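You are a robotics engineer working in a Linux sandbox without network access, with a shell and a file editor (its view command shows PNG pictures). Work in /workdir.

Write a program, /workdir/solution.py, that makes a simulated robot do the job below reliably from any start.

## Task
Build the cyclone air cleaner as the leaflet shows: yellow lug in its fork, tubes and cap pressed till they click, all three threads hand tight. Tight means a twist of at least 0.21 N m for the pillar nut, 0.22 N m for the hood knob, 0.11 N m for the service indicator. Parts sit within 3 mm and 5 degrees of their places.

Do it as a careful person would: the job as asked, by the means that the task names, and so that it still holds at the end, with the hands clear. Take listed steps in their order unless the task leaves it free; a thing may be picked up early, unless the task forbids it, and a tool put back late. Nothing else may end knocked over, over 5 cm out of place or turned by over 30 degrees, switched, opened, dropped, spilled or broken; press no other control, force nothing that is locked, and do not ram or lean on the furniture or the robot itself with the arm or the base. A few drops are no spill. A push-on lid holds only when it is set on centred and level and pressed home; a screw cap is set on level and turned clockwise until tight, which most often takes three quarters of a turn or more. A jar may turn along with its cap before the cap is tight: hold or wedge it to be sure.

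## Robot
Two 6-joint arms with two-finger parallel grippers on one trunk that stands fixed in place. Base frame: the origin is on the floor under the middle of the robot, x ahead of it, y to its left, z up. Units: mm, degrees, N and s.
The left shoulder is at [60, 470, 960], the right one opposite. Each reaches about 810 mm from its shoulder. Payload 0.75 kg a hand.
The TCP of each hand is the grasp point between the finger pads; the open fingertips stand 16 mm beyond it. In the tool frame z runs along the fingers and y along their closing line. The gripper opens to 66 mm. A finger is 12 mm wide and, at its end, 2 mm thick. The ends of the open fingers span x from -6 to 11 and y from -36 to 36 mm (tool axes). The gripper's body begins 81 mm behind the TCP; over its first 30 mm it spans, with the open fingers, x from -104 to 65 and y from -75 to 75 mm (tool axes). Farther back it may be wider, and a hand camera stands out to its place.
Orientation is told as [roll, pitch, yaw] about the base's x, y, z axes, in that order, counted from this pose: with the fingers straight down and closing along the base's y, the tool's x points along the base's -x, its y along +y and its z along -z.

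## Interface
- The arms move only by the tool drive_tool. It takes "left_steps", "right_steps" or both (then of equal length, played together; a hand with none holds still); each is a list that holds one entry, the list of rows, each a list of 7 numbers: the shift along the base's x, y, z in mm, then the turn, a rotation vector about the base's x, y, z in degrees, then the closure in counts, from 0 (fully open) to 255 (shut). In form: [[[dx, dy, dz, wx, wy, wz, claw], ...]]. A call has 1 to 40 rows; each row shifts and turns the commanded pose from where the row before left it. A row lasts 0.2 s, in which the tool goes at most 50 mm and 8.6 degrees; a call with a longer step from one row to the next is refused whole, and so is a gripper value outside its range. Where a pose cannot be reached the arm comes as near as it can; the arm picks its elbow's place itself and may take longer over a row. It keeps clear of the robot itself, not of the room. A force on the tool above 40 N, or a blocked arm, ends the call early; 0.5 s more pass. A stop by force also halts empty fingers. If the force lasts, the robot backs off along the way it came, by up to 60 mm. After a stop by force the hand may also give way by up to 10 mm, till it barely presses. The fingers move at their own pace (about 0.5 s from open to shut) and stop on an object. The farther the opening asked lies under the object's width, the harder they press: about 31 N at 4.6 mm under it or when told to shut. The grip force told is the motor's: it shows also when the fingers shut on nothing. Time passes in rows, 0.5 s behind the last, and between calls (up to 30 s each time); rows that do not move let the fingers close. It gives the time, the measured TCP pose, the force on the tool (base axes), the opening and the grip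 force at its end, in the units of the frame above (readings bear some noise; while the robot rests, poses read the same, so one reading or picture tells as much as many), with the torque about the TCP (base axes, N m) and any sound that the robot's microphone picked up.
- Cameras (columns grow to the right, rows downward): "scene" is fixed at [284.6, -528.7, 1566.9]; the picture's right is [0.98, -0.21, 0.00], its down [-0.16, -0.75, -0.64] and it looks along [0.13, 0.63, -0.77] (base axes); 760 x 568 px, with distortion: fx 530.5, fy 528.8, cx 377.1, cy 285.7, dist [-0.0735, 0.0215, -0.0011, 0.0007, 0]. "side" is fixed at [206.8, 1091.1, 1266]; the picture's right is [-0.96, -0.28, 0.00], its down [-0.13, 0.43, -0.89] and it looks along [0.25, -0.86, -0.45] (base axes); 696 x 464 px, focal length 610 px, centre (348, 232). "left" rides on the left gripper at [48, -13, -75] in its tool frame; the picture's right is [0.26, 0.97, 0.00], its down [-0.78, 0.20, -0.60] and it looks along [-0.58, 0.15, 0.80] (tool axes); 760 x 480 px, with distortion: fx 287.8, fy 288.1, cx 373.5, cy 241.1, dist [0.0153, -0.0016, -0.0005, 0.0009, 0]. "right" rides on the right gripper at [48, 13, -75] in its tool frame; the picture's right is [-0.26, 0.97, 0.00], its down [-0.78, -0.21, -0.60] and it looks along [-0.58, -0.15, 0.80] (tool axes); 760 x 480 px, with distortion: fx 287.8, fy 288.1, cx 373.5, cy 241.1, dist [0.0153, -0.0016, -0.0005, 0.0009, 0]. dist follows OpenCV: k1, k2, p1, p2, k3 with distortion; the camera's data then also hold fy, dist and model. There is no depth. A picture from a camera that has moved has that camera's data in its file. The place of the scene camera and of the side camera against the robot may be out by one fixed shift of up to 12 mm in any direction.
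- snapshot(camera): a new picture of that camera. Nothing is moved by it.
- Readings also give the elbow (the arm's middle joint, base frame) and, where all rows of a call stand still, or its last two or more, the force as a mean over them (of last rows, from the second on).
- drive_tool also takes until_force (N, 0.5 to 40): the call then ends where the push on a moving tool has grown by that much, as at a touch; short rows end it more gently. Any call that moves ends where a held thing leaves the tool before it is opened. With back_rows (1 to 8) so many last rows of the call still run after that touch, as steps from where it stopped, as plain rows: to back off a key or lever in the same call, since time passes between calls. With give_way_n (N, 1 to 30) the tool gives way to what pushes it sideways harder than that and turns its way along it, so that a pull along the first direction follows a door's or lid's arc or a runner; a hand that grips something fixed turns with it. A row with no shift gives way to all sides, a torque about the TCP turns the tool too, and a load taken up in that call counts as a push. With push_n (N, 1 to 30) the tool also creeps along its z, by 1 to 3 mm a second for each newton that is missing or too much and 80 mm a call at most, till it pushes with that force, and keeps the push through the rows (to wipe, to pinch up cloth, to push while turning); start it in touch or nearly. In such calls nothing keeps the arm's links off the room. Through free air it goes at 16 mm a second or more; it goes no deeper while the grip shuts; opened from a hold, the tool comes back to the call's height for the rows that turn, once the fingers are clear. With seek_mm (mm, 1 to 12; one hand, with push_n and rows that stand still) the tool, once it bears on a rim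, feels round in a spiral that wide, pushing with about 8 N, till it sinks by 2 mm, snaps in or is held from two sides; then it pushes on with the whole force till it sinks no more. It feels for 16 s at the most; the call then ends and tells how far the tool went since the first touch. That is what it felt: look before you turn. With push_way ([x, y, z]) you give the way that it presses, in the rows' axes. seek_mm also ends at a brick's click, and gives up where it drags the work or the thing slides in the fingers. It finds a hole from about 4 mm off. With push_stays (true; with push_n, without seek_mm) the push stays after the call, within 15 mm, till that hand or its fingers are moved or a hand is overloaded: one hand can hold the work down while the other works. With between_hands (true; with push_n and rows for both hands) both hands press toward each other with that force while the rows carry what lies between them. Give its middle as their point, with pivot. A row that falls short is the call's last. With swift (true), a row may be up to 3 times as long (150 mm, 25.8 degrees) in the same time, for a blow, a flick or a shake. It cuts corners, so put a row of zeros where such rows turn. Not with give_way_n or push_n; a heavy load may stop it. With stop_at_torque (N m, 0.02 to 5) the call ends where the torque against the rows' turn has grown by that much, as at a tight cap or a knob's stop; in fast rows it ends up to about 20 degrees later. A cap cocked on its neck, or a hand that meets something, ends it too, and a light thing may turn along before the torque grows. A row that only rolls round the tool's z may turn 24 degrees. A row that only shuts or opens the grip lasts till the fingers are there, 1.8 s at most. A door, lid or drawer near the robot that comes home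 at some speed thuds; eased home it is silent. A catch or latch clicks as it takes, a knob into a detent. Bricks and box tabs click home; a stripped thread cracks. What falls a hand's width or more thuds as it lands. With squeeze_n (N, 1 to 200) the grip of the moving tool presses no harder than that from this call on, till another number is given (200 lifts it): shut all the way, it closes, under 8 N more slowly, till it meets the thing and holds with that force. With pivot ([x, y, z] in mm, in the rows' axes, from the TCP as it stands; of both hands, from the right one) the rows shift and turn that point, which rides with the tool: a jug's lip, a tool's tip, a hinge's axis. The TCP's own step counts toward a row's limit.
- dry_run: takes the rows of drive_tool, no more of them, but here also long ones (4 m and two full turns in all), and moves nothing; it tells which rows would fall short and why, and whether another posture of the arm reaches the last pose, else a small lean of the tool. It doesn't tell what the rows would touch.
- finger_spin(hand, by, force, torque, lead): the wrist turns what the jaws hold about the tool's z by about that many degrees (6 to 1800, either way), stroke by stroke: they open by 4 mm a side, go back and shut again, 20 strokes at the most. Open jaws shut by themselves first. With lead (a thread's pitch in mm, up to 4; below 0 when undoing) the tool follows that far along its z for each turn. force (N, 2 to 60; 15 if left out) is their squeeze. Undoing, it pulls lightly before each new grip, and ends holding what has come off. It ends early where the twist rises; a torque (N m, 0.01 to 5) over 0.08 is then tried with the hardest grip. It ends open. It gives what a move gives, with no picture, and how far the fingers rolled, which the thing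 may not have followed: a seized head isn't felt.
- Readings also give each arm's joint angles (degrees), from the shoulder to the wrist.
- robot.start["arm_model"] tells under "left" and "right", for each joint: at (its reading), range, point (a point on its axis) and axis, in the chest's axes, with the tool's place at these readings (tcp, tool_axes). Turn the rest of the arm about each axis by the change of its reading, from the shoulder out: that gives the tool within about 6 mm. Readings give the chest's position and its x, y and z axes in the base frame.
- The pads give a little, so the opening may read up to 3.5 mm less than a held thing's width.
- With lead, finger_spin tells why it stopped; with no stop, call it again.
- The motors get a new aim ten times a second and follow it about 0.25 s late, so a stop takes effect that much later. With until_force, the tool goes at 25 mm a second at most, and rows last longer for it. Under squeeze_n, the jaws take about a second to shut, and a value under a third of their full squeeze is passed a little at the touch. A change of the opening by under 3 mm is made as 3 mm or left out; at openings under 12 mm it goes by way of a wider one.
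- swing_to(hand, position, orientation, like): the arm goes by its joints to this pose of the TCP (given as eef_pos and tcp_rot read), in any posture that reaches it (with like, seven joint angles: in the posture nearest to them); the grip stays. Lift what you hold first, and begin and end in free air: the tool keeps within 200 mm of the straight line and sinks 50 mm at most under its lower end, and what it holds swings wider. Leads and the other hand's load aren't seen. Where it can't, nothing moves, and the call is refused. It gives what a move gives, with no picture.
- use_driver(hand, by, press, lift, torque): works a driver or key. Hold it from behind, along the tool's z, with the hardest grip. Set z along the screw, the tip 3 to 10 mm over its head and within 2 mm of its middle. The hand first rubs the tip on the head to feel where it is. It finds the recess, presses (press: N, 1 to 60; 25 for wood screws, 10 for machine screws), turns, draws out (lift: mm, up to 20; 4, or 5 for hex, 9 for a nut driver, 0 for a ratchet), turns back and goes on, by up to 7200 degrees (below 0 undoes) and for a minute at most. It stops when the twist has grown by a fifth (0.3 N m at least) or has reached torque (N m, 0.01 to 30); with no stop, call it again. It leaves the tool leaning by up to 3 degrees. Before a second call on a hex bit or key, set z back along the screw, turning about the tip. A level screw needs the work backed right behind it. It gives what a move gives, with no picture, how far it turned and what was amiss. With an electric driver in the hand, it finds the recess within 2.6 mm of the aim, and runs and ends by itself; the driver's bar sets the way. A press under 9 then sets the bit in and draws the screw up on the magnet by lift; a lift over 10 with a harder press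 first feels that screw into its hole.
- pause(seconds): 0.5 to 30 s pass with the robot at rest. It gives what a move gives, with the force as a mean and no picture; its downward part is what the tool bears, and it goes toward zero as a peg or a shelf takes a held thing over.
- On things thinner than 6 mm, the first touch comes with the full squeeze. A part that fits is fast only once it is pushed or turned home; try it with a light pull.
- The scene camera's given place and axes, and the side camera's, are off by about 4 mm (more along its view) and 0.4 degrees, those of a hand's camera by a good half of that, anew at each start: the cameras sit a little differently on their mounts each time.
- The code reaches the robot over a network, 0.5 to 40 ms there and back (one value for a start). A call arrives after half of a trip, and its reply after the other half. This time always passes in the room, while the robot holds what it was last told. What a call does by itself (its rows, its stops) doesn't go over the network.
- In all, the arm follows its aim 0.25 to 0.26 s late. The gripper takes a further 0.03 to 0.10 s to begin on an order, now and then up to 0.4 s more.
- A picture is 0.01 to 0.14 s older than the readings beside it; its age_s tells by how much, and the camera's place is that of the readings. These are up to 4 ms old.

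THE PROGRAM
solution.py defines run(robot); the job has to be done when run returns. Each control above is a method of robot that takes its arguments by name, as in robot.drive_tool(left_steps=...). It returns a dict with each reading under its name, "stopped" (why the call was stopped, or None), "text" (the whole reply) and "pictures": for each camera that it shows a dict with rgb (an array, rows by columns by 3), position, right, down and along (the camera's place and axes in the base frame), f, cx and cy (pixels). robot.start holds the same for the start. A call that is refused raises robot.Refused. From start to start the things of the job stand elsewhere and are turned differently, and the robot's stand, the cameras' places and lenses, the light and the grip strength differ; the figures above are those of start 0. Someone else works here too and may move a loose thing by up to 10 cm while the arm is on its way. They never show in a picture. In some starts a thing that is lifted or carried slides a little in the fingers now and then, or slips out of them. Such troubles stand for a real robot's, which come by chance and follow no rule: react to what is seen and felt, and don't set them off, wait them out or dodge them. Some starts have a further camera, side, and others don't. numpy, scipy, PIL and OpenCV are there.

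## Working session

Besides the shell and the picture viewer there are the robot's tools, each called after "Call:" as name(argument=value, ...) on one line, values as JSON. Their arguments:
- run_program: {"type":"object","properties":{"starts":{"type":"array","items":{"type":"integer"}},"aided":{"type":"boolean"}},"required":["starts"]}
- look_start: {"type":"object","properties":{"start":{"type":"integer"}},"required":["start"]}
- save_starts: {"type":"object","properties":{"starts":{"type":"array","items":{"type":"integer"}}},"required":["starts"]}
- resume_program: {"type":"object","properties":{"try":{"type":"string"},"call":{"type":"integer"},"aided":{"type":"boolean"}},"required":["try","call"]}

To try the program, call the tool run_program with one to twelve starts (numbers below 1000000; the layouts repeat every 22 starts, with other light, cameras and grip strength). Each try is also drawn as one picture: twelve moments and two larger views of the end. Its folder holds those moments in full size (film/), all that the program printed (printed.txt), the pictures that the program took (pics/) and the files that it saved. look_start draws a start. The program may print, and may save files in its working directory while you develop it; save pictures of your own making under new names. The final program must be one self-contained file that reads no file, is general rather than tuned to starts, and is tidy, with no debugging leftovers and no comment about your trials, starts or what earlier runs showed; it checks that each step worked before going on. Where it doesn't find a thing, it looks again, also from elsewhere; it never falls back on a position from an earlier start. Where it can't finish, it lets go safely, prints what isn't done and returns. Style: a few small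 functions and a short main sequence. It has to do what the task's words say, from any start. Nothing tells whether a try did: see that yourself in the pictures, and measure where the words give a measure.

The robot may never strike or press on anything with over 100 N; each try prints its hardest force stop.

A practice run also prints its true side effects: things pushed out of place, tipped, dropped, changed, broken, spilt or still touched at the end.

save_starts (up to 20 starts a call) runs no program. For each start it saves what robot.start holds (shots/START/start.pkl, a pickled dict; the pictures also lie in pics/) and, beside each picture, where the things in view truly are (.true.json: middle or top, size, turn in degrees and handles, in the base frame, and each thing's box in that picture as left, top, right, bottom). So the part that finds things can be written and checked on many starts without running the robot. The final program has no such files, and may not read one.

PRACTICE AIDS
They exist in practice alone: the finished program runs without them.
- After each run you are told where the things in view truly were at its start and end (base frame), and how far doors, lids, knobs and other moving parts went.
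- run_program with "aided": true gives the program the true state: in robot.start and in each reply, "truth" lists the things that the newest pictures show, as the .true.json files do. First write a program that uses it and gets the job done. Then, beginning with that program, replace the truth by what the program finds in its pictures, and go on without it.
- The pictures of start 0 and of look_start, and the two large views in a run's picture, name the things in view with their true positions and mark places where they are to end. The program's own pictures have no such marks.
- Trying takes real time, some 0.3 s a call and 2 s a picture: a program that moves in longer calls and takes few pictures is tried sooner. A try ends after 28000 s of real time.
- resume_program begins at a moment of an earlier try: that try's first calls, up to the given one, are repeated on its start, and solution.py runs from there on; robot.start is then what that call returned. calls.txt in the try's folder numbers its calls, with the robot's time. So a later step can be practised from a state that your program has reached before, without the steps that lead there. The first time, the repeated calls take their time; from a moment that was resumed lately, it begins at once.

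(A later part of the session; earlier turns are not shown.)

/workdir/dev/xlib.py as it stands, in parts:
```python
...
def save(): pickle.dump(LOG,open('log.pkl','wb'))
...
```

Call:
run_program(starts=[169,170,171,172,173,174,176,177,178,179,186,197])

```text
start 169: the program ran to its end; ended at 1603 s after 1300 calls; force stops 0; side effects: none; picture: runs/061_start169/film.png
truly, at the start (base frame, mm): cleaner canister middle [566.0, 105.0, 794.0], turned 172.0 degrees; safety element middle [423.0, 552.0, 769.0], turned 156.0 degrees; main element middle [387.0, 434.0, 782.0], turned -100.0 degrees; sealing washer middle [427.0, -249.0, 760.0], turned -105.0 degrees; cyclone head middle [581.0, 369.0, 786.0], turned 149.0 degrees; rain hood middle [587.0, -94.0, 758.0], turned -93.0 degrees; pillar nut middle [666.0, -241.0, 751.0], turned -138.0 degrees; hood knob middle [430.0, -350.0, 751.0], turned 148.0 degrees; service indicator middle [322.0, -101.0, 754.0], turned 172.0 degrees; transit cap middle [524.0, -361.0, 747.0], turned 141.0 degrees; swirl tube middle [331.0, 105.0, 752.0], turned -78.0 degrees; swirl tube middle [385.0, -92.0, 773.0], turned -90.0 degrees; swirl tube middle [608.0, -326.0, 752.0], turned -136.0 degrees; swirl tube middle [417.0, 244.0, 752.0], turned -50.0 degrees; swirl tube middle [318.0, -289.0, 752.0], turned -70.0 degrees; swirl tube middle [329.0, 34.0, 753.0], turned 31.0 degrees
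truly, at the end (base frame, mm): cleaner canister middle [394.0, 179.0, 794.0], turned 172.0 degrees; safety element middle [393.0, 176.0, 777.0], turned 105.0 degrees; main element middle [393.0, 176.0, 790.0], turned -138.0 degrees; sealing washer middle [393.0, 176.0, 834.0], turned 36.0 degrees; cyclone head middle [393.0, 181.0, 864.0], turned 172.0 degrees; rain hood middle [392.0, 177.0, 914.0], turned 157.0 degrees; pillar nut middle [393.0, 176.0, 890.0], turned -53.0 degrees; hood knob middle [393.0, 176.0, 943.0], turned -92.0 degrees; service indicator middle [505.0, 160.0, 799.0], turned 77.0 degrees; transit cap middle [285.0, 192.0, 798.0], turned -125.0 degrees; swirl tube middle [363.0, 140.0, 877.0], turned -106.0 degrees; swirl tube middle [439.0, 170.0, 877.0], turned -178.0 degrees; swirl tube middle [375.0, 220.0, 877.0], turned 123.0 degrees; swirl tube middle [410.0, 133.0, 877.0], turned -107.0 degrees; swirl tube middle [346.0, 183.0, 877.0], turned 2.0 degrees; swirl tube middle [422.0, 213.0, 877.0], turned 83.0 degrees
The air cleaner is built.

start 170: the program ran to its end; ended at 1548 s after 1281 calls; force stops 0; side effects: none; picture: runs/061_start170/film.png
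truly, at the start (base frame, mm): cleaner canister middle [621.0, 259.0, 794.0], turned 73.0 degrees; safety element middle [456.0, 319.0, 769.0], turned -27.0 degrees; main element middle [384.0, 678.0, 782.0], turned 115.0 degrees; sealing washer middle [425.0, -150.0, 760.0], turned -89.0 degrees; cyclone head middle [679.0, 624.0, 786.0], turned 21.0 degrees; rain hood middle [593.0, -18.0, 758.0], turned 173.0 degrees; pillar nut middle [625.0, -166.0, 751.0], turned -82.0 degrees; hood knob middle [366.0, -183.0, 769.0], turned 147.0 degrees; service indicator middle [475.0, -242.0, 754.0], turned 71.0 degrees; transit cap middle [550.0, -155.0, 747.0], turned -90.0 degrees; swirl tube middle [418.0, 171.0, 752.0], turned -92.0 degrees; swirl tube middle [335.0, 112.0, 752.0], turned 25.0 degrees; swirl tube middle [570.0, -212.0, 752.0], turned -155.0 degrees; swirl tube middle [396.0, 246.0, 752.0], turned 89.0 degrees; swirl tube middle [363.0, 321.0, 752.0], turned -137.0 degrees; swirl tube middle [622.0, -225.0, 752.0], turned -108.0 degrees
truly, at the end (base frame, mm): cleaner canister middle [539.0, 311.0, 794.0], turned 73.0 degrees; safety element middle [535.0, 312.0, 777.0], turned -24.0 degrees; main element middle [537.0, 312.0, 790.0], turned 67.0 degrees; sealing washer middle [536.0, 312.0, 834.0], turned -148.0 degrees; cyclone head middle [540.0, 310.0, 864.0], turned 74.0 degrees; rain hood middle [537.0, 311.0, 914.0], turned -74.0 degrees; pillar nut middle [536.0, 312.0, 890.0], turned 76.0 degrees; hood knob middle [536.0, 312.0, 943.0], turned -172.0 degrees; service indicator middle [503.0, 204.0, 799.0], turned -105.0 degrees; transit cap middle [569.0, 417.0, 798.0], turned -53.0 degrees; swirl tube middle [522.0, 266.0, 877.0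], turned -123.0 degrees; swirl tube middle [581.0, 322.0, 877.0], turned 98.0 degrees; swirl tube middle [490.0, 300.0, 877.0], turned -133.0 degrees; swirl tube middle [568.0, 277.0, 877.0], turned -85.0 degrees; swirl tube middle [549.0, 356.0, 877.0], turned 98.0 degrees; swirl tube middle [503.0, 345.0, 877.0], turned -61.0 degrees
The air cleaner is built.

start 171: the program ran to its end; ended at 1616 s after 1322 calls; force stops 0; side effects: none; picture: runs/061_start171/film.png
truly, at the start (base frame, mm): cleaner canister middle [532.0, 265.0, 794.0], turned -89.0 degrees; safety element middle [363.0, 316.0, 769.0], turned 3.0 degrees; main element middle [336.0, 607.0, 782.0], turned -118.0 degrees; sealing washer middle [333.0, -150.0, 768.0], turned -90.0 degrees; cyclone head middle [604.0, 543.0, 786.0], turned -169.0 degrees; rain hood middle [560.0, -47.0, 758.0], turned -90.0 degrees; pillar nut middle [281.0, -101.0, 751.0], turned 156.0 degrees; hood knob middle [385.0, -317.0, 766.0], turned 95.0 degrees; service indicator middle [479.0, -305.0, 754.0], turned -124.0 degrees; transit cap middle [367.0, -320.0, 747.0], turned 138.0 degrees; swirl tube middle [355.0, 225.0, 752.0], turned -109.0 degrees; swirl tube middle [533.0, -211.0, 752.0], turned -120.0 degrees; swirl tube middle [452.0, -204.0, 752.0], turned 8.0 degrees; swirl tube middle [301.0, 58.0, 752.0], turned 79.0 degrees; swirl tube middle [655.0, 119.0, 752.0], turned -119.0 degrees; swirl tube middle [286.0, -265.0, 752.0], turned 149.0 degrees
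truly, at the end (base frame, mm): cleaner canister middle [468.0, 327.0, 794.0], turned -90.0 degrees; safety element middle [471.0, 327.0, 777.0], turned -8.0 degrees; main element middle [472.0, 327.0, 790.0], turned -168.0 degrees; sealing washer middle [471.0, 327.0, 834.0], turned 134.0 degrees; cyclone head middle [466.0, 327.0, 864.0], turned -90.0 degrees; rain hood middle [472.0, 326.0, 914.0], turned 2.0 degrees; pillar nut middle [471.0, 327.0, 890.0], turned 11.0 degrees; hood knob middle [471.0, 327.0, 943.0], turned 116.0 degrees; service indicator middle [472.0, 440.0, 799.0], turned 91.0 degrees; transit cap middle [471.0, 217.0, 798.0], turned 69.0 degrees; swirl tube middle [511.0, 303.0, 877.0], turned -68.0 degrees; swirl tube middle [430.0, 351.0, 877.0], turned 160.0 degrees; swirl tube middle [430.0, 304.0, 877.0], turned -127.0 degrees; swirl tube middle [512.0, 350.0, 877.0], turned 82.0 degrees; swirl tube middle [471.0, 280.0, 877.0], turned -88.0 degrees; swirl tube middle [471.0, 374.0, 877.0], turned 101.0 degrees
Trouble: the washer slipped out of the fingers.
The air cleaner is built.

start 172: the program ran to its end; ended at 1720 s after 1404 calls; force stops 0; side effects: none; picture: runs/061_start172/film.png
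truly, at the start (base frame, mm): cleaner canister middle [604.0, 131.0, 794.0], turned 76.0 degrees; safety element middle [386.0, 254.0, 769.0], turned 74.0 degrees; main element middle [431.0, 470.0, 782.0], turned 94.0 degrees; sealing washer middle [434.0, -307.0, 760.0], turned -92.0 degrees; cyclone head middle [603.0, 413.0, 786.0], turned -101.0 degrees; rain hood middle [612.0, -177.0, 758.0], turned -88.0 degrees; pillar nut middle [559.0, -368.0, 751.0], turned -170.0 degrees; hood knob middle [623.0, -309.0, 751.0], turned 138.0 degrees; service indicator middle [367.0, -44.0, 754.0], turned 75.0 degrees; transit cap middle [577.0, -306.0, 747.0], turned 11.0 degrees; swirl tube middle [349.0, 70.0, 752.0], turned -159.0 degrees; swirl tube middle [392.0, -386.0, 752.0], turned -152.0 degrees; swirl tube middle [368.0, 142.0, 752.0], turned 56.0 degrees; swirl tube middle [422.0, 108.0, 752.0], turned 102.0 degrees; swirl tube middle [330.0, -239.0, 753.0], turned 168.0 degrees; swirl tube middle [456.0, -389.0, 753.0], turned 3.0 degrees
truly, at the end (base frame, mm): cleaner canister middle [476.0, 194.0, 794.0], turned 67.0 degrees; safety element middle [473.0, 196.0, 777.0], turned 69.0 degrees; main element middle [473.0, 195.0, 790.0], turned 60.0 degrees; sealing washer middle [473.0, 196.0, 834.0], turned -107.0 degrees; cyclone head middle [478.0, 194.0, 864.0], turned 66.0 degrees; rain hood middle [474.0, 195.0, 914.0], turned -90.0 degrees; pillar nut middle [473.0, 196.0, 890.0], turned 1.0 degrees; hood knob middle [473.0, 196.0, 943.0], turned -5.0 degrees; service indicator middle [429.0, 92.0, 799.0], turned -177.0 degrees; transit cap middle [516.0, 297.0, 798.0], turned 29.0 degrees; swirl tube middle [501.0, 158.0, 877.0], turned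 -112.0 degrees; swirl tube middle [427.0, 192.0, 877.0], turned -154.0 degrees; swirl tube middle [454.0, 153.0, 877.0], turned -112.0 degrees; swirl tube middle [520.0, 201.0, 877.0], turned 88.0 degrees; swirl tube middle [493.0, 239.0, 877.0], turned 43.0 degrees; swirl tube middle [446.0, 234.0, 877.0], turned 84.0 degrees
The air cleaner is built.

start 173: the program ran to its end; ended at 1626 s after 1320 calls; force stops 0; side effects: none; picture: runs/061_start173/film.png
truly, at the start (base frame, mm): cleaner canister middle [541.0, 172.0, 794.0], turned 1.0 degrees; safety element middle [383.0, 315.0, 769.0], turned 134.0 degrees; main element middle [510.0, 559.0, 782.0], turned -169.0 degrees; sealing washer middle [383.0, -250.0, 768.0], turned -98.0 degrees; cyclone head middle [550.0, 395.0, 786.0], turned -81.0 degrees; rain hood middle [615.0, -165.0, 758.0], turned -90.0 degrees; pillar nut middle [476.0, -361.0, 760.0], turned -71.0 degrees; hood knob middle [517.0, -32.0, 751.0], turned 77.0 degrees; service indicator middle [422.0, -398.0, 754.0], turned -54.0 degrees; transit cap middle [565.0, -295.0, 747.0], turned 11.0 degrees; swirl tube middle [411.0, 14.0, 752.0], turned -67.0 degrees; swirl tube middle [328.0, 178.0, 752.0], turned 41.0 degrees; swirl tube middle [561.0, -387.0, 752.0], turned -145.0 degrees; swirl tube middle [615.0, -369.0, 752.0], turned 94.0 degrees; swirl tube middle [614.0, -38.0, 753.0], turned 154.0 degrees; swirl tube middle [502.0, -88.0, 752.0], turned -5.0 degrees
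truly, at the end (base frame, mm): cleaner canister middle [450.0, 200.0, 794.0], turned -2.0 degrees; safety element middle [450.0, 204.0, 777.0], turned 131.0 degrees; main element middle [450.0, 203.0, 790.0], turned 146.0 degrees; sealing washer middle [450.0, 203.0, 834.0], turned -21.0 degrees; cyclone head middle [450.0, 198.0, 864.0], turned -1.0 degrees; rain hood middle [450.0, 203.0, 914.0], turned 125.0 degrees; pillar nut middle [450.0, 203.0, 890.0], turned -19.0 degrees; hood knob middle [450.0, 203.0, 943.0], turned -85.0 degrees; service indicator middle [337.0, 207.0, 799.0], turned -103.0 degrees; transit cap middle [560.0, 200.0, 798.0], turned 34.0 degrees; swirl tube middle [497.0, 202.0, 877.0], turned 83.0 degrees; swirl tube middle [473.0, 162.0, 877.0], turned -99.0 degrees; swirl tube middle [403.0, 204.0, 877.0], turned -148.0 degrees; swirl tube middle [427.0, 245.0, 877.0], turned 131.0 degrees; swirl tube middle [474.0, 244.0, 877.0], turned 36.0 degrees; swirl tube middle [426.0, 163.0, 877.0], turned -10.0 degrees
The air cleaner is built.

start 174: the program ran to its end; ended at 1594 s after 1316 calls; force stops 1, the hardest at 40 N; side effects: none; picture: runs/061_start174/film.png
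truly, at the start (base frame, mm): cleaner canister middle [528.0, 198.0, 794.0], turned -91.0 degrees; safety element middle [421.0, 389.0, 769.0], turned -99.0 degrees; main element middle [345.0, 563.0, 782.0], turned 130.0 degrees; sealing washer middle [333.0, -150.0, 768.0], turned -90.0 degrees; cyclone head middle [533.0, 568.0, 786.0], turned -151.0 degrees; rain hood middle [565.0, -65.0, 758.0], turned -90.0 degrees; pillar nut middle [348.0, 82.0, 751.0], turned -20.0 degrees; hood knob middle [276.0, 23.0, 751.0], turned 136.0 degrees; service indicator middle [267.0, -175.0, 754.0], turned 92.0 degrees; transit cap middle [481.0, -262.0, 747.0], turned 177.0 degrees; swirl tube middle [369.0, -273.0, 752.0], turned 81.0 degrees; swirl tube middle [450.0, 17.0, 752.0], turned 180.0 degrees; swirl tube middle [399.0, -153.0, 773.0], turned -116.0 degrees; swirl tube middle [582.0, -199.0, 752.0], turned 30.0 degrees; swirl tube middle [455.0, -62.0, 752.0], turned -14.0 degrees; swirl tube middle [314.0, 214.0, 753.0], turned 131.0 degrees
truly, at the end (base frame, mm): cleaner canister middle [519.0, 330.0, 794.0], turned -97.0 degrees; safety element middle [521.0, 330.0, 777.0], turned 146.0 degrees; main element middle [521.0, 330.0, 790.0], turned 98.0 degrees; sealing washer middle [521.0, 330.0, 834.0], turned -91.0 degrees; cyclone head middle [518.0, 331.0, 864.0], turned -97.0 degrees; rain hood middle [523.0, 331.0, 914.0], turned -50.0 degrees; pillar nut middle [522.0, 330.0, 890.0], turned -110.0 degrees; hood knob middle [522.0, 330.0, 943.0], turned -128.0 degrees; service indicator middle [536.0, 442.0, 799.0], turned 28.0 degrees; transit cap middle [508.0, 221.0, 798.0], turned -69.0 degrees; swirl tube middle [479.0, 312.0, 877.0],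 turned -125.0 degrees; swirl tube middle [528.0, 377.0, 877.0], turned 106.0 degrees; swirl tube middle [566.0, 349.0, 877.0], turned -154.0 degrees; swirl tube middle [485.0, 359.0, 877.0], turned 147.0 degrees; swirl tube middle [517.0, 284.0, 877.0], turned -80.0 degrees; swirl tube middle [560.0, 302.0, 877.0], turned -87.0 degrees
Trouble: the safety element slipped out of the fingers.
The air cleaner is built.

start 176: the program ran to its end; ended at 1514 s after 1266 calls; force stops 0; side effects: none; picture: runs/061_start176/film.png
truly, at the start (base frame, mm): cleaner canister middle [602.0, 262.0, 794.0], turned 57.0 degrees; safety element middle [514.0, 507.0, 769.0], turned -169.0 degrees; main element middle [487.0, 630.0, 782.0], turned 91.0 degrees; sealing washer middle [394.0, -118.0, 765.0], turned -81.0 degrees; cyclone head middle [647.0, 532.0, 786.0], turned -97.0 degrees; rain hood middle [607.0, -1.0, 758.0], turned -87.0 degrees; pillar nut middle [621.0, -179.0, 751.0], turned -130.0 degrees; hood knob middle [505.0, -251.0, 751.0], turned 6.0 degrees; service indicator middle [330.0, -194.0, 754.0], turned 91.0 degrees; transit cap middle [397.0, -257.0, 747.0], turned 86.0 degrees; swirl tube middle [346.0, 214.0, 752.0], turned -68.0 degrees; swirl tube middle [409.0, 343.0, 752.0], turned -57.0 degrees; swirl tube middle [366.0, 115.0, 752.0], turned 45.0 degrees; swirl tube middle [346.0, 328.0, 752.0], turned -101.0 degrees; swirl tube middle [422.0, 236.0, 753.0], turned 178.0 degrees; swirl tube middle [394.0, 286.0, 753.0], turned 44.0 degrees
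truly, at the end (base frame, mm): cleaner canister middle [518.0, 278.0, 794.0], turned 52.0 degrees; safety element middle [514.0, 280.0, 777.0], turned 164.0 degrees; main element middle [515.0, 279.0, 790.0], turned 40.0 degrees; sealing washer middle [516.0, 280.0, 834.0], turned 94.0 degrees; cyclone head middle [520.0, 276.0, 864.0], turned 52.0 degrees; rain hood middle [515.0, 279.0, 914.0], turned 51.0 degrees; pillar nut middle [515.0, 279.0, 890.0], turned -78.0 degrees; hood knob middle [515.0, 279.0, 943.0], turned 122.0 degrees; service indicator middle [446.0, 190.0, 799.0], turned -118.0 degrees; transit cap middle [582.0, 367.0, 798.0], turned -61.0 degrees; swirl tube middle [498.0, 323.0, 877.0], turned 115.0 degrees; swirl tube middle [562.0, 273.0, 877.0], turned 96.0 degrees; swirl tube middle [487.0, 242.0, 877.0], turned -116.0 degrees; swirl tube middle [469.0, 286.0, 877.0], turned -156.0 degrees; swirl tube middle [545.0, 316.0, 877.0], turned 53.0 degrees; swirl tube middle [533.0, 236.0, 877.0], turned -143.0 degrees
The air cleaner is built.

start 177: the program ran to its end; ended at 1667 s after 1352 calls; force stops 0; side effects: none; picture: runs/061_start177/film.png
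truly, at the start (base frame, mm): cleaner canister middle [533.0, 202.0, 794.0], turned -91.0 degrees; safety element middle [373.0, 519.0, 769.0], turned -161.0 degrees; main element middle [372.0, 235.0, 782.0], turned 96.0 degrees; sealing washer middle [423.0, -190.0, 760.0], turned -67.0 degrees; cyclone head middle [639.0, 549.0, 786.0], turned -129.0 degrees; rain hood middle [615.0, -65.0, 758.0], turned -90.0 degrees; pillar nut middle [419.0, 118.0, 752.0], turned -92.0 degrees; hood knob middle [522.0, -271.0, 751.0], turned 170.0 degrees; service indicator middle [319.0, 38.0, 754.0], turned 4.0 degrees; transit cap middle [641.0, -218.0, 747.0], turned -35.0 degrees; swirl tube middle [322.0, -82.0, 752.0], turned -177.0 degrees; swirl tube middle [501.0, -37.0, 753.0], turned 158.0 degrees; swirl tube middle [320.0, -10.0, 752.0], turned -135.0 degrees; swirl tube middle [645.0, 92.0, 753.0], turned -59.0 degrees; swirl tube middle [432.0, -297.0, 753.0], turned 130.0 degrees; swirl tube middle [333.0, -274.0, 753.0], turned 75.0 degrees
truly, at the end (base frame, mm): cleaner canister middle [503.0, 334.0, 794.0], turned -94.0 degrees; safety element middle [506.0, 334.0, 777.0], turned 177.0 degrees; main element middle [506.0, 333.0, 790.0], turned 118.0 degrees; sealing washer middle [506.0, 334.0, 834.0], turned -169.0 degrees; cyclone head middle [502.0, 334.0, 864.0], turned -94.0 degrees; rain hood middle [507.0, 334.0, 914.0], turned 37.0 degrees; pillar nut middle [506.0, 334.0, 890.0], turned -167.0 degrees; hood knob middle [506.0, 334.0, 943.0], turned -118.0 degrees; service indicator middle [513.0, 447.0, 799.0], turned 97.0 degrees; transit cap middle [499.0, 224.0, 798.0], turned 41.0 degrees; swirl tube middle [549.0, 355.0, 877.0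], turned 89.0 degrees; swirl tube middle [503.0, 287.0, 877.0], turned -91.0 degrees; swirl tube middle [546.0, 308.0, 877.0], turned -82.0 degrees; swirl tube middle [510.0, 381.0, 877.0], turned 109.0 degrees; swirl tube middle [468.0, 360.0, 877.0], turned 148.0 degrees; swirl tube middle [464.0, 313.0, 877.0], turned -120.0 degrees
Trouble: the nut slipped out of the fingers.
The air cleaner is built.

start 178: the program ran to its end; ended at 1583 s after 1342 calls; force stops 0; side effects: none; picture: runs/061_start178/film.png
truly, at the start (base frame, mm): cleaner canister middle [577.0, 213.0, 794.0], turned 169.0 degrees; safety element middle [336.0, 285.0, 769.0], turned 165.0 degrees; main element middle [412.0, 495.0, 782.0], turned -103.0 degrees; sealing washer middle [383.0, -150.0, 768.0], turned -90.0 degrees; cyclone head middle [614.0, 479.0, 786.0], turned -64.0 degrees; rain hood middle [615.0, -65.0, 758.0], turned -90.0 degrees; pillar nut middle [331.0, -132.0, 750.0], turned -142.0 degrees; hood knob middle [505.0, -313.0, 758.0], turned -3.0 degrees; service indicator middle [382.0, -38.0, 773.0], turned -66.0 degrees; transit cap middle [536.0, -337.0, 747.0], turned -175.0 degrees; swirl tube middle [479.0, 63.0, 752.0], turned 59.0 degrees; swirl tube middle [326.0, -21.0, 752.0], turned 44.0 degrees; swirl tube middle [617.0, -187.0, 752.0], turned -119.0 degrees; swirl tube middle [591.0, 76.0, 752.0], turned -2.0 degrees; swirl tube middle [313.0, -245.0, 752.0], turned 138.0 degrees; swirl tube middle [382.0, 144.0, 753.0], turned 107.0 degrees
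truly, at the end (base frame, mm): cleaner canister middle [453.0, 288.0, 794.0], turned 177.0 degrees; safety element middle [453.0, 285.0, 777.0], turned 134.0 degrees; main element middle [454.0, 285.0, 790.0], turned -134.0 degrees; sealing washer middle [452.0, 285.0, 834.0], turned 164.0 degrees; cyclone head middle [454.0, 289.0, 864.0], turned 177.0 degrees; rain hood middle [452.0, 286.0, 914.0], turned 41.0 degrees; pillar nut middle [453.0, 285.0, 890.0], turned 65.0 degrees; hood knob middle [453.0, 285.0, 943.0], turned 82.0 degrees; service indicator middle [566.0, 278.0, 799.0], turned -29.0 degrees; transit cap middle [343.0, 291.0, 798.0], turned 9.0 degrees; swirl tube middle [475.0, 242.0, 877.0], turned -91.0 degrees; swirl tube middle [480.0, 324.0, 877.0], turned 99.0 degrees; swirl tube middle [407.0, 287.0, 877.0], turned -142.0 degrees; swirl tube middle [428.0, 245.0, 877.0], turned -56.0 degrees; swirl tube middle [433.0, 326.0, 877.0], turned 139.0 degrees; swirl tube middle [501.0, 282.0, 877.0], turned 57.0 degrees
The air cleaner is built.

start 179: the program ran to its end; ended at 1912 s after 1570 calls; force stops 2, the hardest at 40 N; side effects: none; picture: runs/061_start179/film.png
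truly, at the start (base frame, mm): cleaner canister middle [621.0, 195.0, 794.0], turned -88.0 degrees; safety element middle [453.0, 316.0, 769.0], turned -60.0 degrees; main element middle [441.0, 619.0, 782.0], turned 173.0 degrees; sealing washer middle [446.0, -90.0, 760.0], turned -74.0 degrees; cyclone head middle [636.0, 464.0, 786.0], turned 85.0 degrees; rain hood middle [665.0, -65.0, 758.0], turned -90.0 degrees; pillar nut middle [502.0, -293.0, 751.0], turned 2.0 degrees; hood knob middle [580.0, -301.0, 751.0], turned 72.0 degrees; service indicator middle [497.0, -153.0, 773.0], turned -13.0 degrees; transit cap middle [659.0, -220.0, 747.0], turned 31.0 degrees; swirl tube middle [374.0, 18.0, 752.0], turned -142.0 degrees; swirl tube middle [434.0, 189.0, 752.0], turned -104.0 degrees; swirl tube middle [422.0, 127.0, 752.0], turned 45.0 degrees; swirl tube middle [369.0, 86.0, 752.0], turned 67.0 degrees; swirl tube middle [582.0, -5.0, 752.0], turned -5.0 degrees; swirl tube middle [479.0, 134.0, 753.0], turned -114.0 degrees
truly, at the end (base frame, mm): cleaner canister middle [501.0, 257.0, 794.0], turned -90.0 degrees; safety element middle [504.0, 257.0, 777.0], turned -57.0 degrees; main element middle [504.0, 257.0, 790.0], turned 137.0 degrees; sealing washer middle [504.0, 257.0, 834.0], turned -76.0 degrees; cyclone head middle [499.0, 256.0, 864.0], turned -91.0 degrees; rain hood middle [504.0, 256.0, 914.0], turned 39.0 degrees; pillar nut middle [504.0, 257.0, 890.0], turned 65.0 degrees; hood knob middle [504.0, 257.0, 943.0], turned -143.0 degrees; service indicator middle [505.0, 370.0, 799.0], turned -97.0 degrees; transit cap middle [504.0, 147.0, 798.0], turned 108.0 degrees; swirl tube middle [505.0, 303.0, 877.0], turned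 46.0 degrees; swirl tube middle [546.0, 279.0, 877.0], turned 92.0 degrees; swirl tube middle [463.0, 233.0, 877.0], turned -108.0 degrees; swirl tube middle [503.0, 209.0, 877.0], turned -108.0 degrees; swirl tube middle [464.0, 280.0, 877.0], turned -76.0 degrees; swirl tube middle [545.0, 232.0, 877.0], turned -99.0 degrees
Trouble: the safety element slipped out of the fingers.
Trouble: the nut slipped out of the fingers.
Trouble: the tube does not go in.
The air cleaner is built.

start 186: the program ran to its end; ended at 1704 s after 1395 calls; force stops 0; side effects: none; picture: runs/061_start186/film.png
truly, at the start (base frame, mm): cleaner canister middle [586.0, 238.0, 794.0], turned -174.0 degrees; safety element middle [374.0, 327.0, 769.0], turned -119.0 degrees; main element middle [397.0, 464.0, 782.0], turned -18.0 degrees; sealing washer middle [396.0, -191.0, 760.0], turned -79.0 degrees; cyclone head middle [612.0, 484.0, 786.0], turned -163.0 degrees; rain hood middle [623.0, 23.0, 758.0], turned -66.0 degrees; pillar nut middle [399.0, 142.0, 751.0], turned 119.0 degrees; hood knob middle [411.0, -20.0, 769.0], turned 117.0 degrees; service indicator middle [330.0, -246.0, 754.0], turned 92.0 degrees; transit cap middle [642.0, -147.0, 747.0], turned -171.0 degrees; swirl tube middle [324.0, -40.0, 752.0], turned -143.0 degrees; swirl tube middle [311.0, 44.0, 752.0], turned -175.0 degrees; swirl tube middle [426.0, 74.0, 752.0], turned -16.0 degrees; swirl tube middle [503.0, -313.0, 752.0], turned -75.0 degrees; swirl tube middle [370.0, 195.0, 752.0], turned 162.0 degrees; swirl tube middle [379.0, -279.0, 753.0], turned -163.0 degrees
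truly, at the end (base frame, mm): cleaner canister middle [451.0, 278.0, 794.0], turned -175.0 degrees; safety element middle [451.0, 275.0, 777.0], turned -129.0 degrees; main element middle [452.0, 276.0, 790.0], turned -47.0 degrees; sealing washer middle [452.0, 276.0, 834.0], turned 97.0 degrees; cyclone head middle [451.0, 281.0, 864.0], turned -176.0 degrees; rain hood middle [452.0, 275.0, 914.0], turned -174.0 degrees; pillar nut middle [451.0, 275.0, 890.0], turned 91.0 degrees; hood knob middle [451.0, 275.0, 943.0], turned -114.0 degrees; service indicator middle [564.0, 284.0, 799.0], turned 86.0 degrees; transit cap middle [342.0, 266.0, 798.0], turned -116.0 degrees; swirl tube middle [431.0, 234.0, 877.0], turned -93.0 degrees; swirl tube middle [472.0, 318.0, 877.0], turned -38.0 degrees; swirl tube middle [478.0, 237.0, 877.0], turned -103.0 degrees; swirl tube middle [404.0, 273.0, 877.0], turned -143.0 degrees; swirl tube middle [498.0, 279.0, 877.0], turned 78.0 degrees; swirl tube middle [425.0, 315.0, 877.0], turned -156.0 degrees
The air cleaner is built.

start 197: the program ran to its end; ended at 1826 s after 1458 calls; force stops 0; side effects: none; picture: runs/061_start197/film.png
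truly, at the start (base frame, mm): cleaner canister middle [537.0, 200.0, 794.0], turned -90.0 degrees; safety element middle [406.0, 331.0, 769.0], turned -144.0 degrees; main element middle [395.0, 472.0, 782.0], turned -31.0 degrees; sealing washer middle [397.0, -183.0, 760.0], turned -120.0 degrees; cyclone head middle [573.0, 490.0, 786.0], turned 105.0 degrees; rain hood middle [604.0, -69.0, 758.0], turned -91.0 degrees; pillar nut middle [514.0, -283.0, 751.0], turned -8.0 degrees; hood knob middle [453.0, -186.0, 769.0], turned 9.0 degrees; service indicator middle [318.0, -37.0, 754.0], turned 101.0 degrees; transit cap middle [582.0, -204.0, 747.0], turned -74.0 degrees; swirl tube middle [333.0, 102.0, 752.0], turned 85.0 degrees; swirl tube middle [447.0, -301.0, 752.0], turned 93.0 degrees; swirl tube middle [331.0, -272.0, 752.0], turned -155.0 degrees; swirl tube middle [684.0, 96.0, 752.0], turned 113.0 degrees; swirl tube middle [320.0, 188.0, 752.0], turned -137.0 degrees; swirl tube middle [419.0, 146.0, 753.0], turned 170.0 degrees
truly, at the end (base frame, mm): cleaner canister middle [483.0, 248.0, 794.0], turned -88.0 degrees; safety element middle [486.0, 248.0, 777.0], turned -151.0 degrees; main element middle [486.0, 248.0, 790.0], turned -58.0 degrees; sealing washer middle [486.0, 248.0, 834.0], turned -180.0 degrees; cyclone head middle [481.0, 247.0, 864.0], turned -88.0 degrees; rain hood middle [486.0, 247.0, 914.0], turned -158.0 degrees; pillar nut middle [486.0, 248.0, 890.0], turned -7.0 degrees; hood knob middle [486.0, 248.0, 943.0], turned 121.0 degrees; service indicator middle [482.0, 361.0, 799.0], turned 159.0 degrees; transit cap middle [490.0, 138.0, 798.0], turned 167.0 degrees; swirl tube middle [488.0, 200.0, 877.0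], turned -106.0 degrees; swirl tube middle [445.0, 269.0, 877.0], turned -73.0 degrees; swirl tube middle [484.0, 294.0, 877.0], turned 115.0 degrees; swirl tube middle [446.0, 222.0, 877.0], turned 144.0 degrees; swirl tube middle [526.0, 272.0, 877.0], turned 90.0 degrees; swirl tube middle [527.0, 225.0, 877.0], turned -87.0 degrees
Trouble: the indicator slipped out of the fingers.
Trouble: the hood slipped out of the fingers.
The air cleaner is built.
```

```bash
cd /workdir && cmp solution.py dev/final_v6.py && echo same && python -c "import ast;ast.parse(open('solution.py').read());print('parses')" && grep -nE "open\(|truth|pickle|imwrite|\.save\(" solution.py; ls runs | grep '^061'; ls runs/061_start179; for d in runs/061_*; do echo "== $d"; tail -n 12 $d/printed.txt; done
```

```text
same
parses
061_start169
061_start170
061_start171
061_start172
061_start173
061_start174
061_start176
061_start177
061_start178
061_start179
061_start186
061_start197
calls.txt
film
film.png
pics
printed.txt
solution.py
== runs/061_start169
The air cleaner is built.
== runs/061_start170
The air cleaner is built.
== runs/061_start171
Trouble: the washer slipped out of the fingers.
The air cleaner is built.
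== runs/061_start172
The air cleaner is built.
== runs/061_start173
The air cleaner is built.
== runs/061_start174
Trouble: the safety element slipped out of the fingers.
The air cleaner is built.
== runs/061_start176
The air cleaner is built.
== runs/061_start177
Trouble: the nut slipped out of the fingers.
The air cleaner is built.
== runs/061_start178
The air cleaner is built.
== runs/061_start179
Trouble: the safety element slipped out of the fingers.
Trouble: the nut slipped out of the fingers.
Trouble: the tube does not go in.
The air cleaner is built.
== runs/061_start186
The air cleaner is built.
== runs/061_start197
Trouble: the indicator slipped out of the fingers.
Trouble: the hood slipped out of the fingers.
The air cleaner is built.
```

View /workdir/runs/061_start179/film.png

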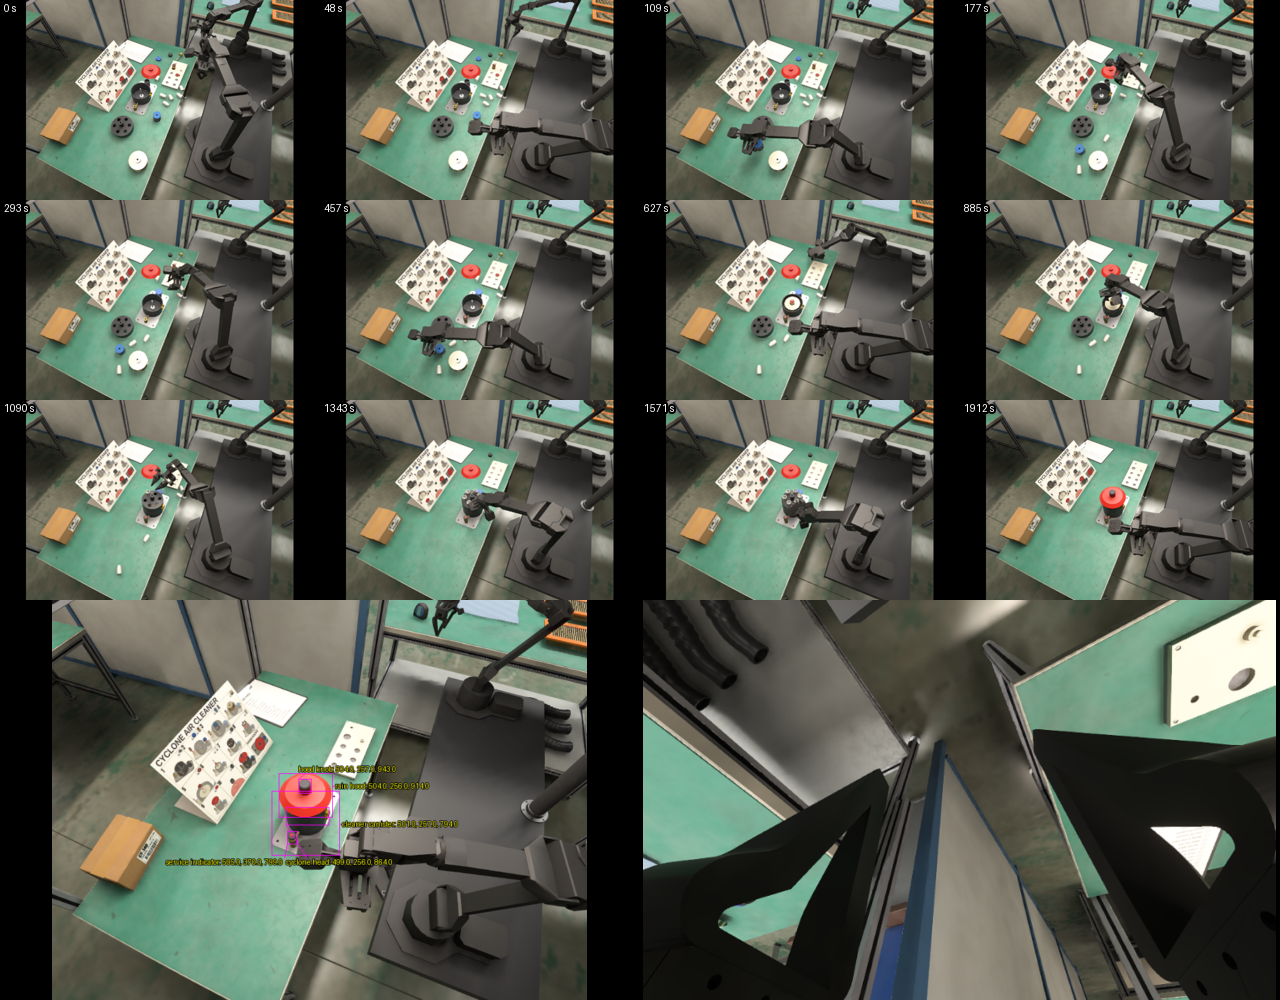

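```bash
cd /workdir && for d in runs/061_*; do cmp -s $d/solution.py solution.py && echo -n "same " || echo -n "DIFF "; done; echo; python - <<'E'
from PIL import Image, ImageDraw
import glob
fs=sorted(glob.glob('runs/061_*/film.png'))
M=Image.new('RGB',(4*540,3*400))
for i,f in enumerate(fs):
    im=Image.open(f).convert('RGB').crop((50,600,590,1000))
    ImageDraw.Draw(im).text((6,6),f.split('/')[1],fill=(255,255,0))
    M.paste(im,((i%4)*540,(i//4)*400))
M.save('dev/ends_061.png')
E
```

```text
same same same same same same same same same same same same 
```

View /workdir/dev/ends_061.png

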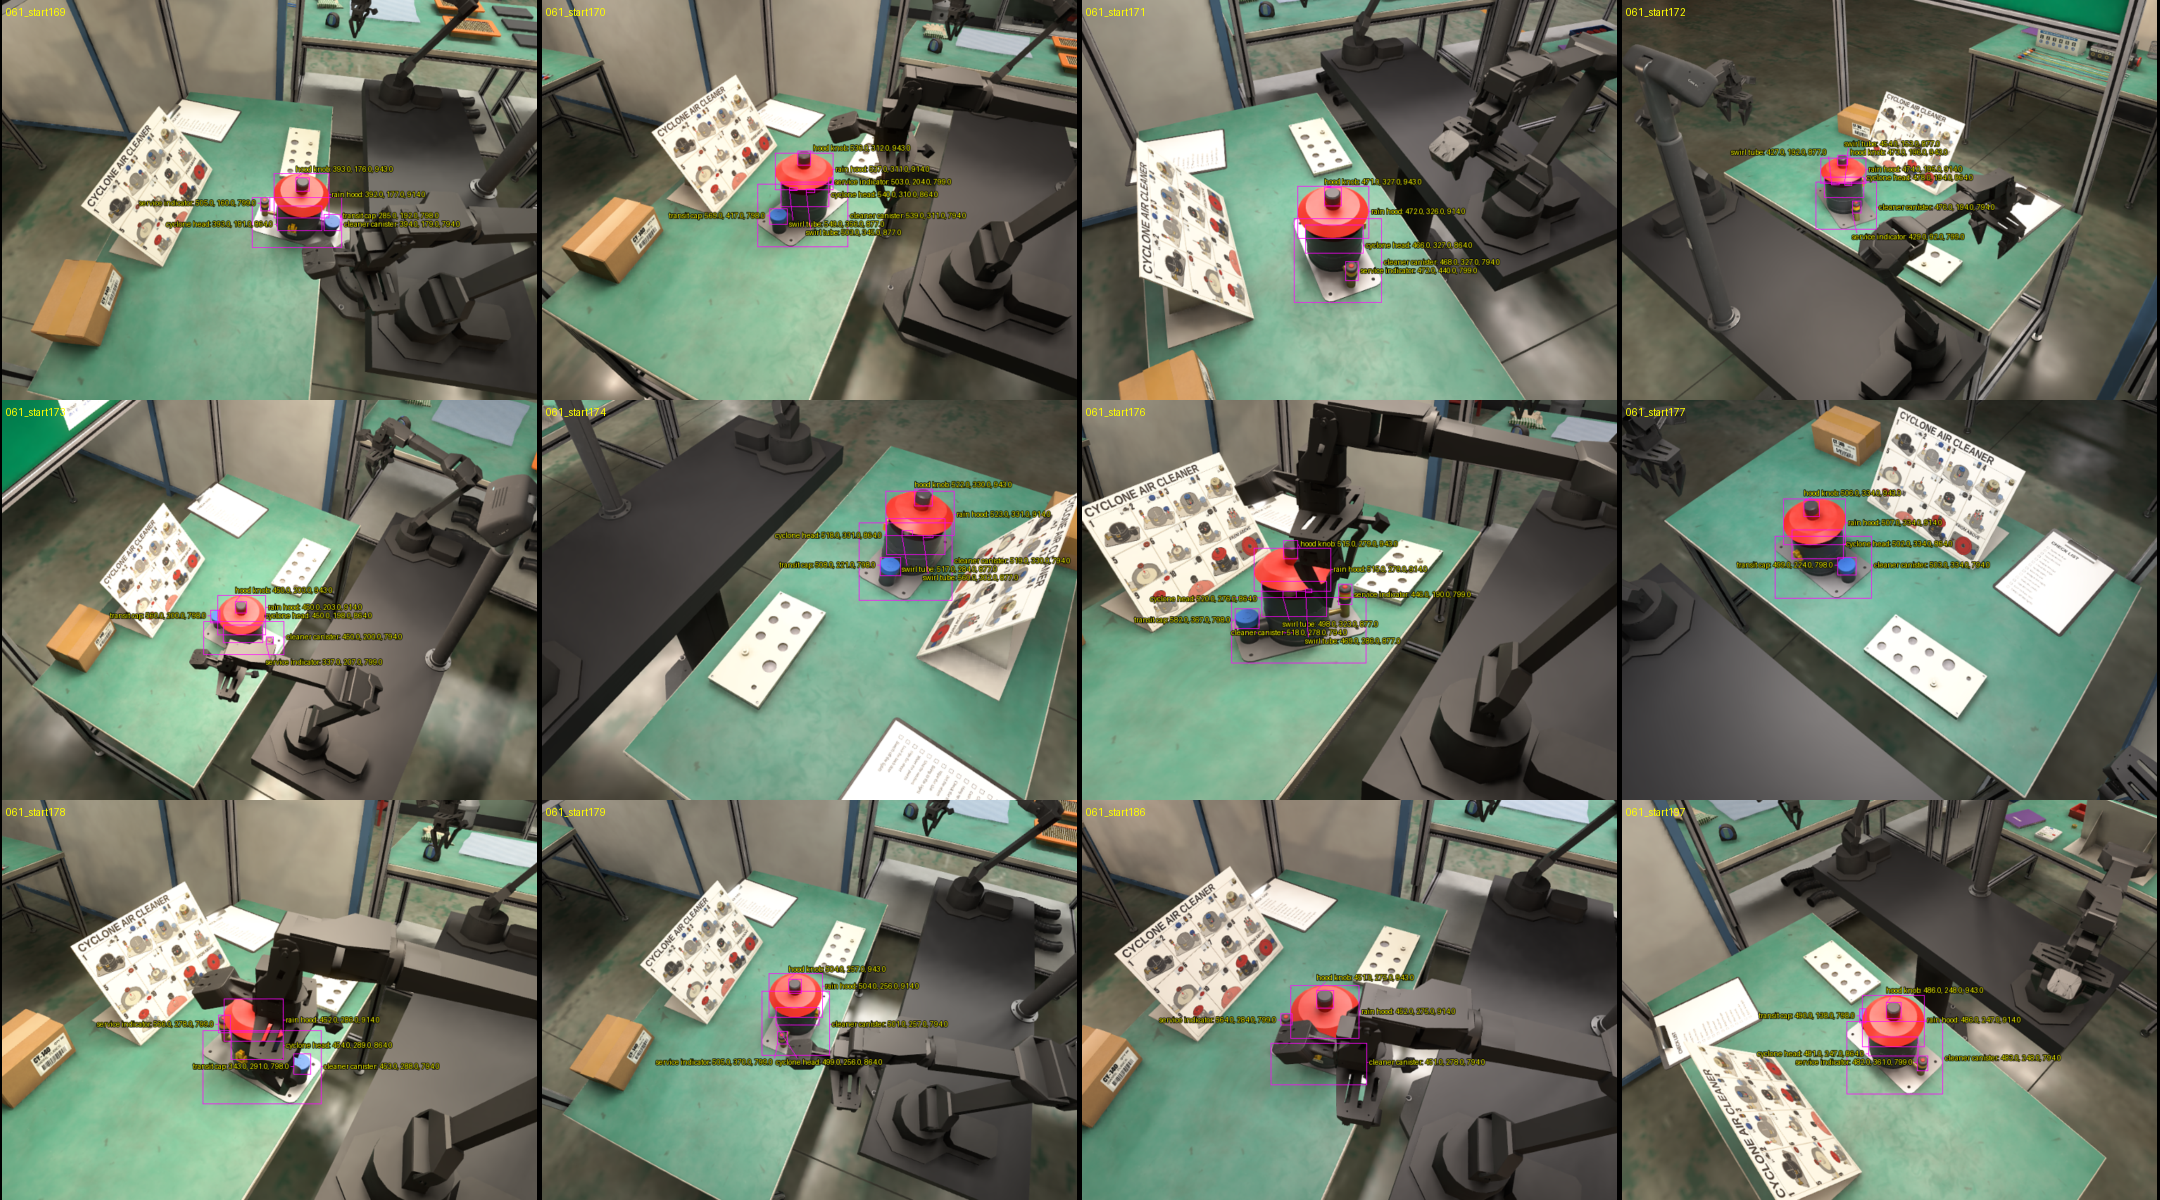

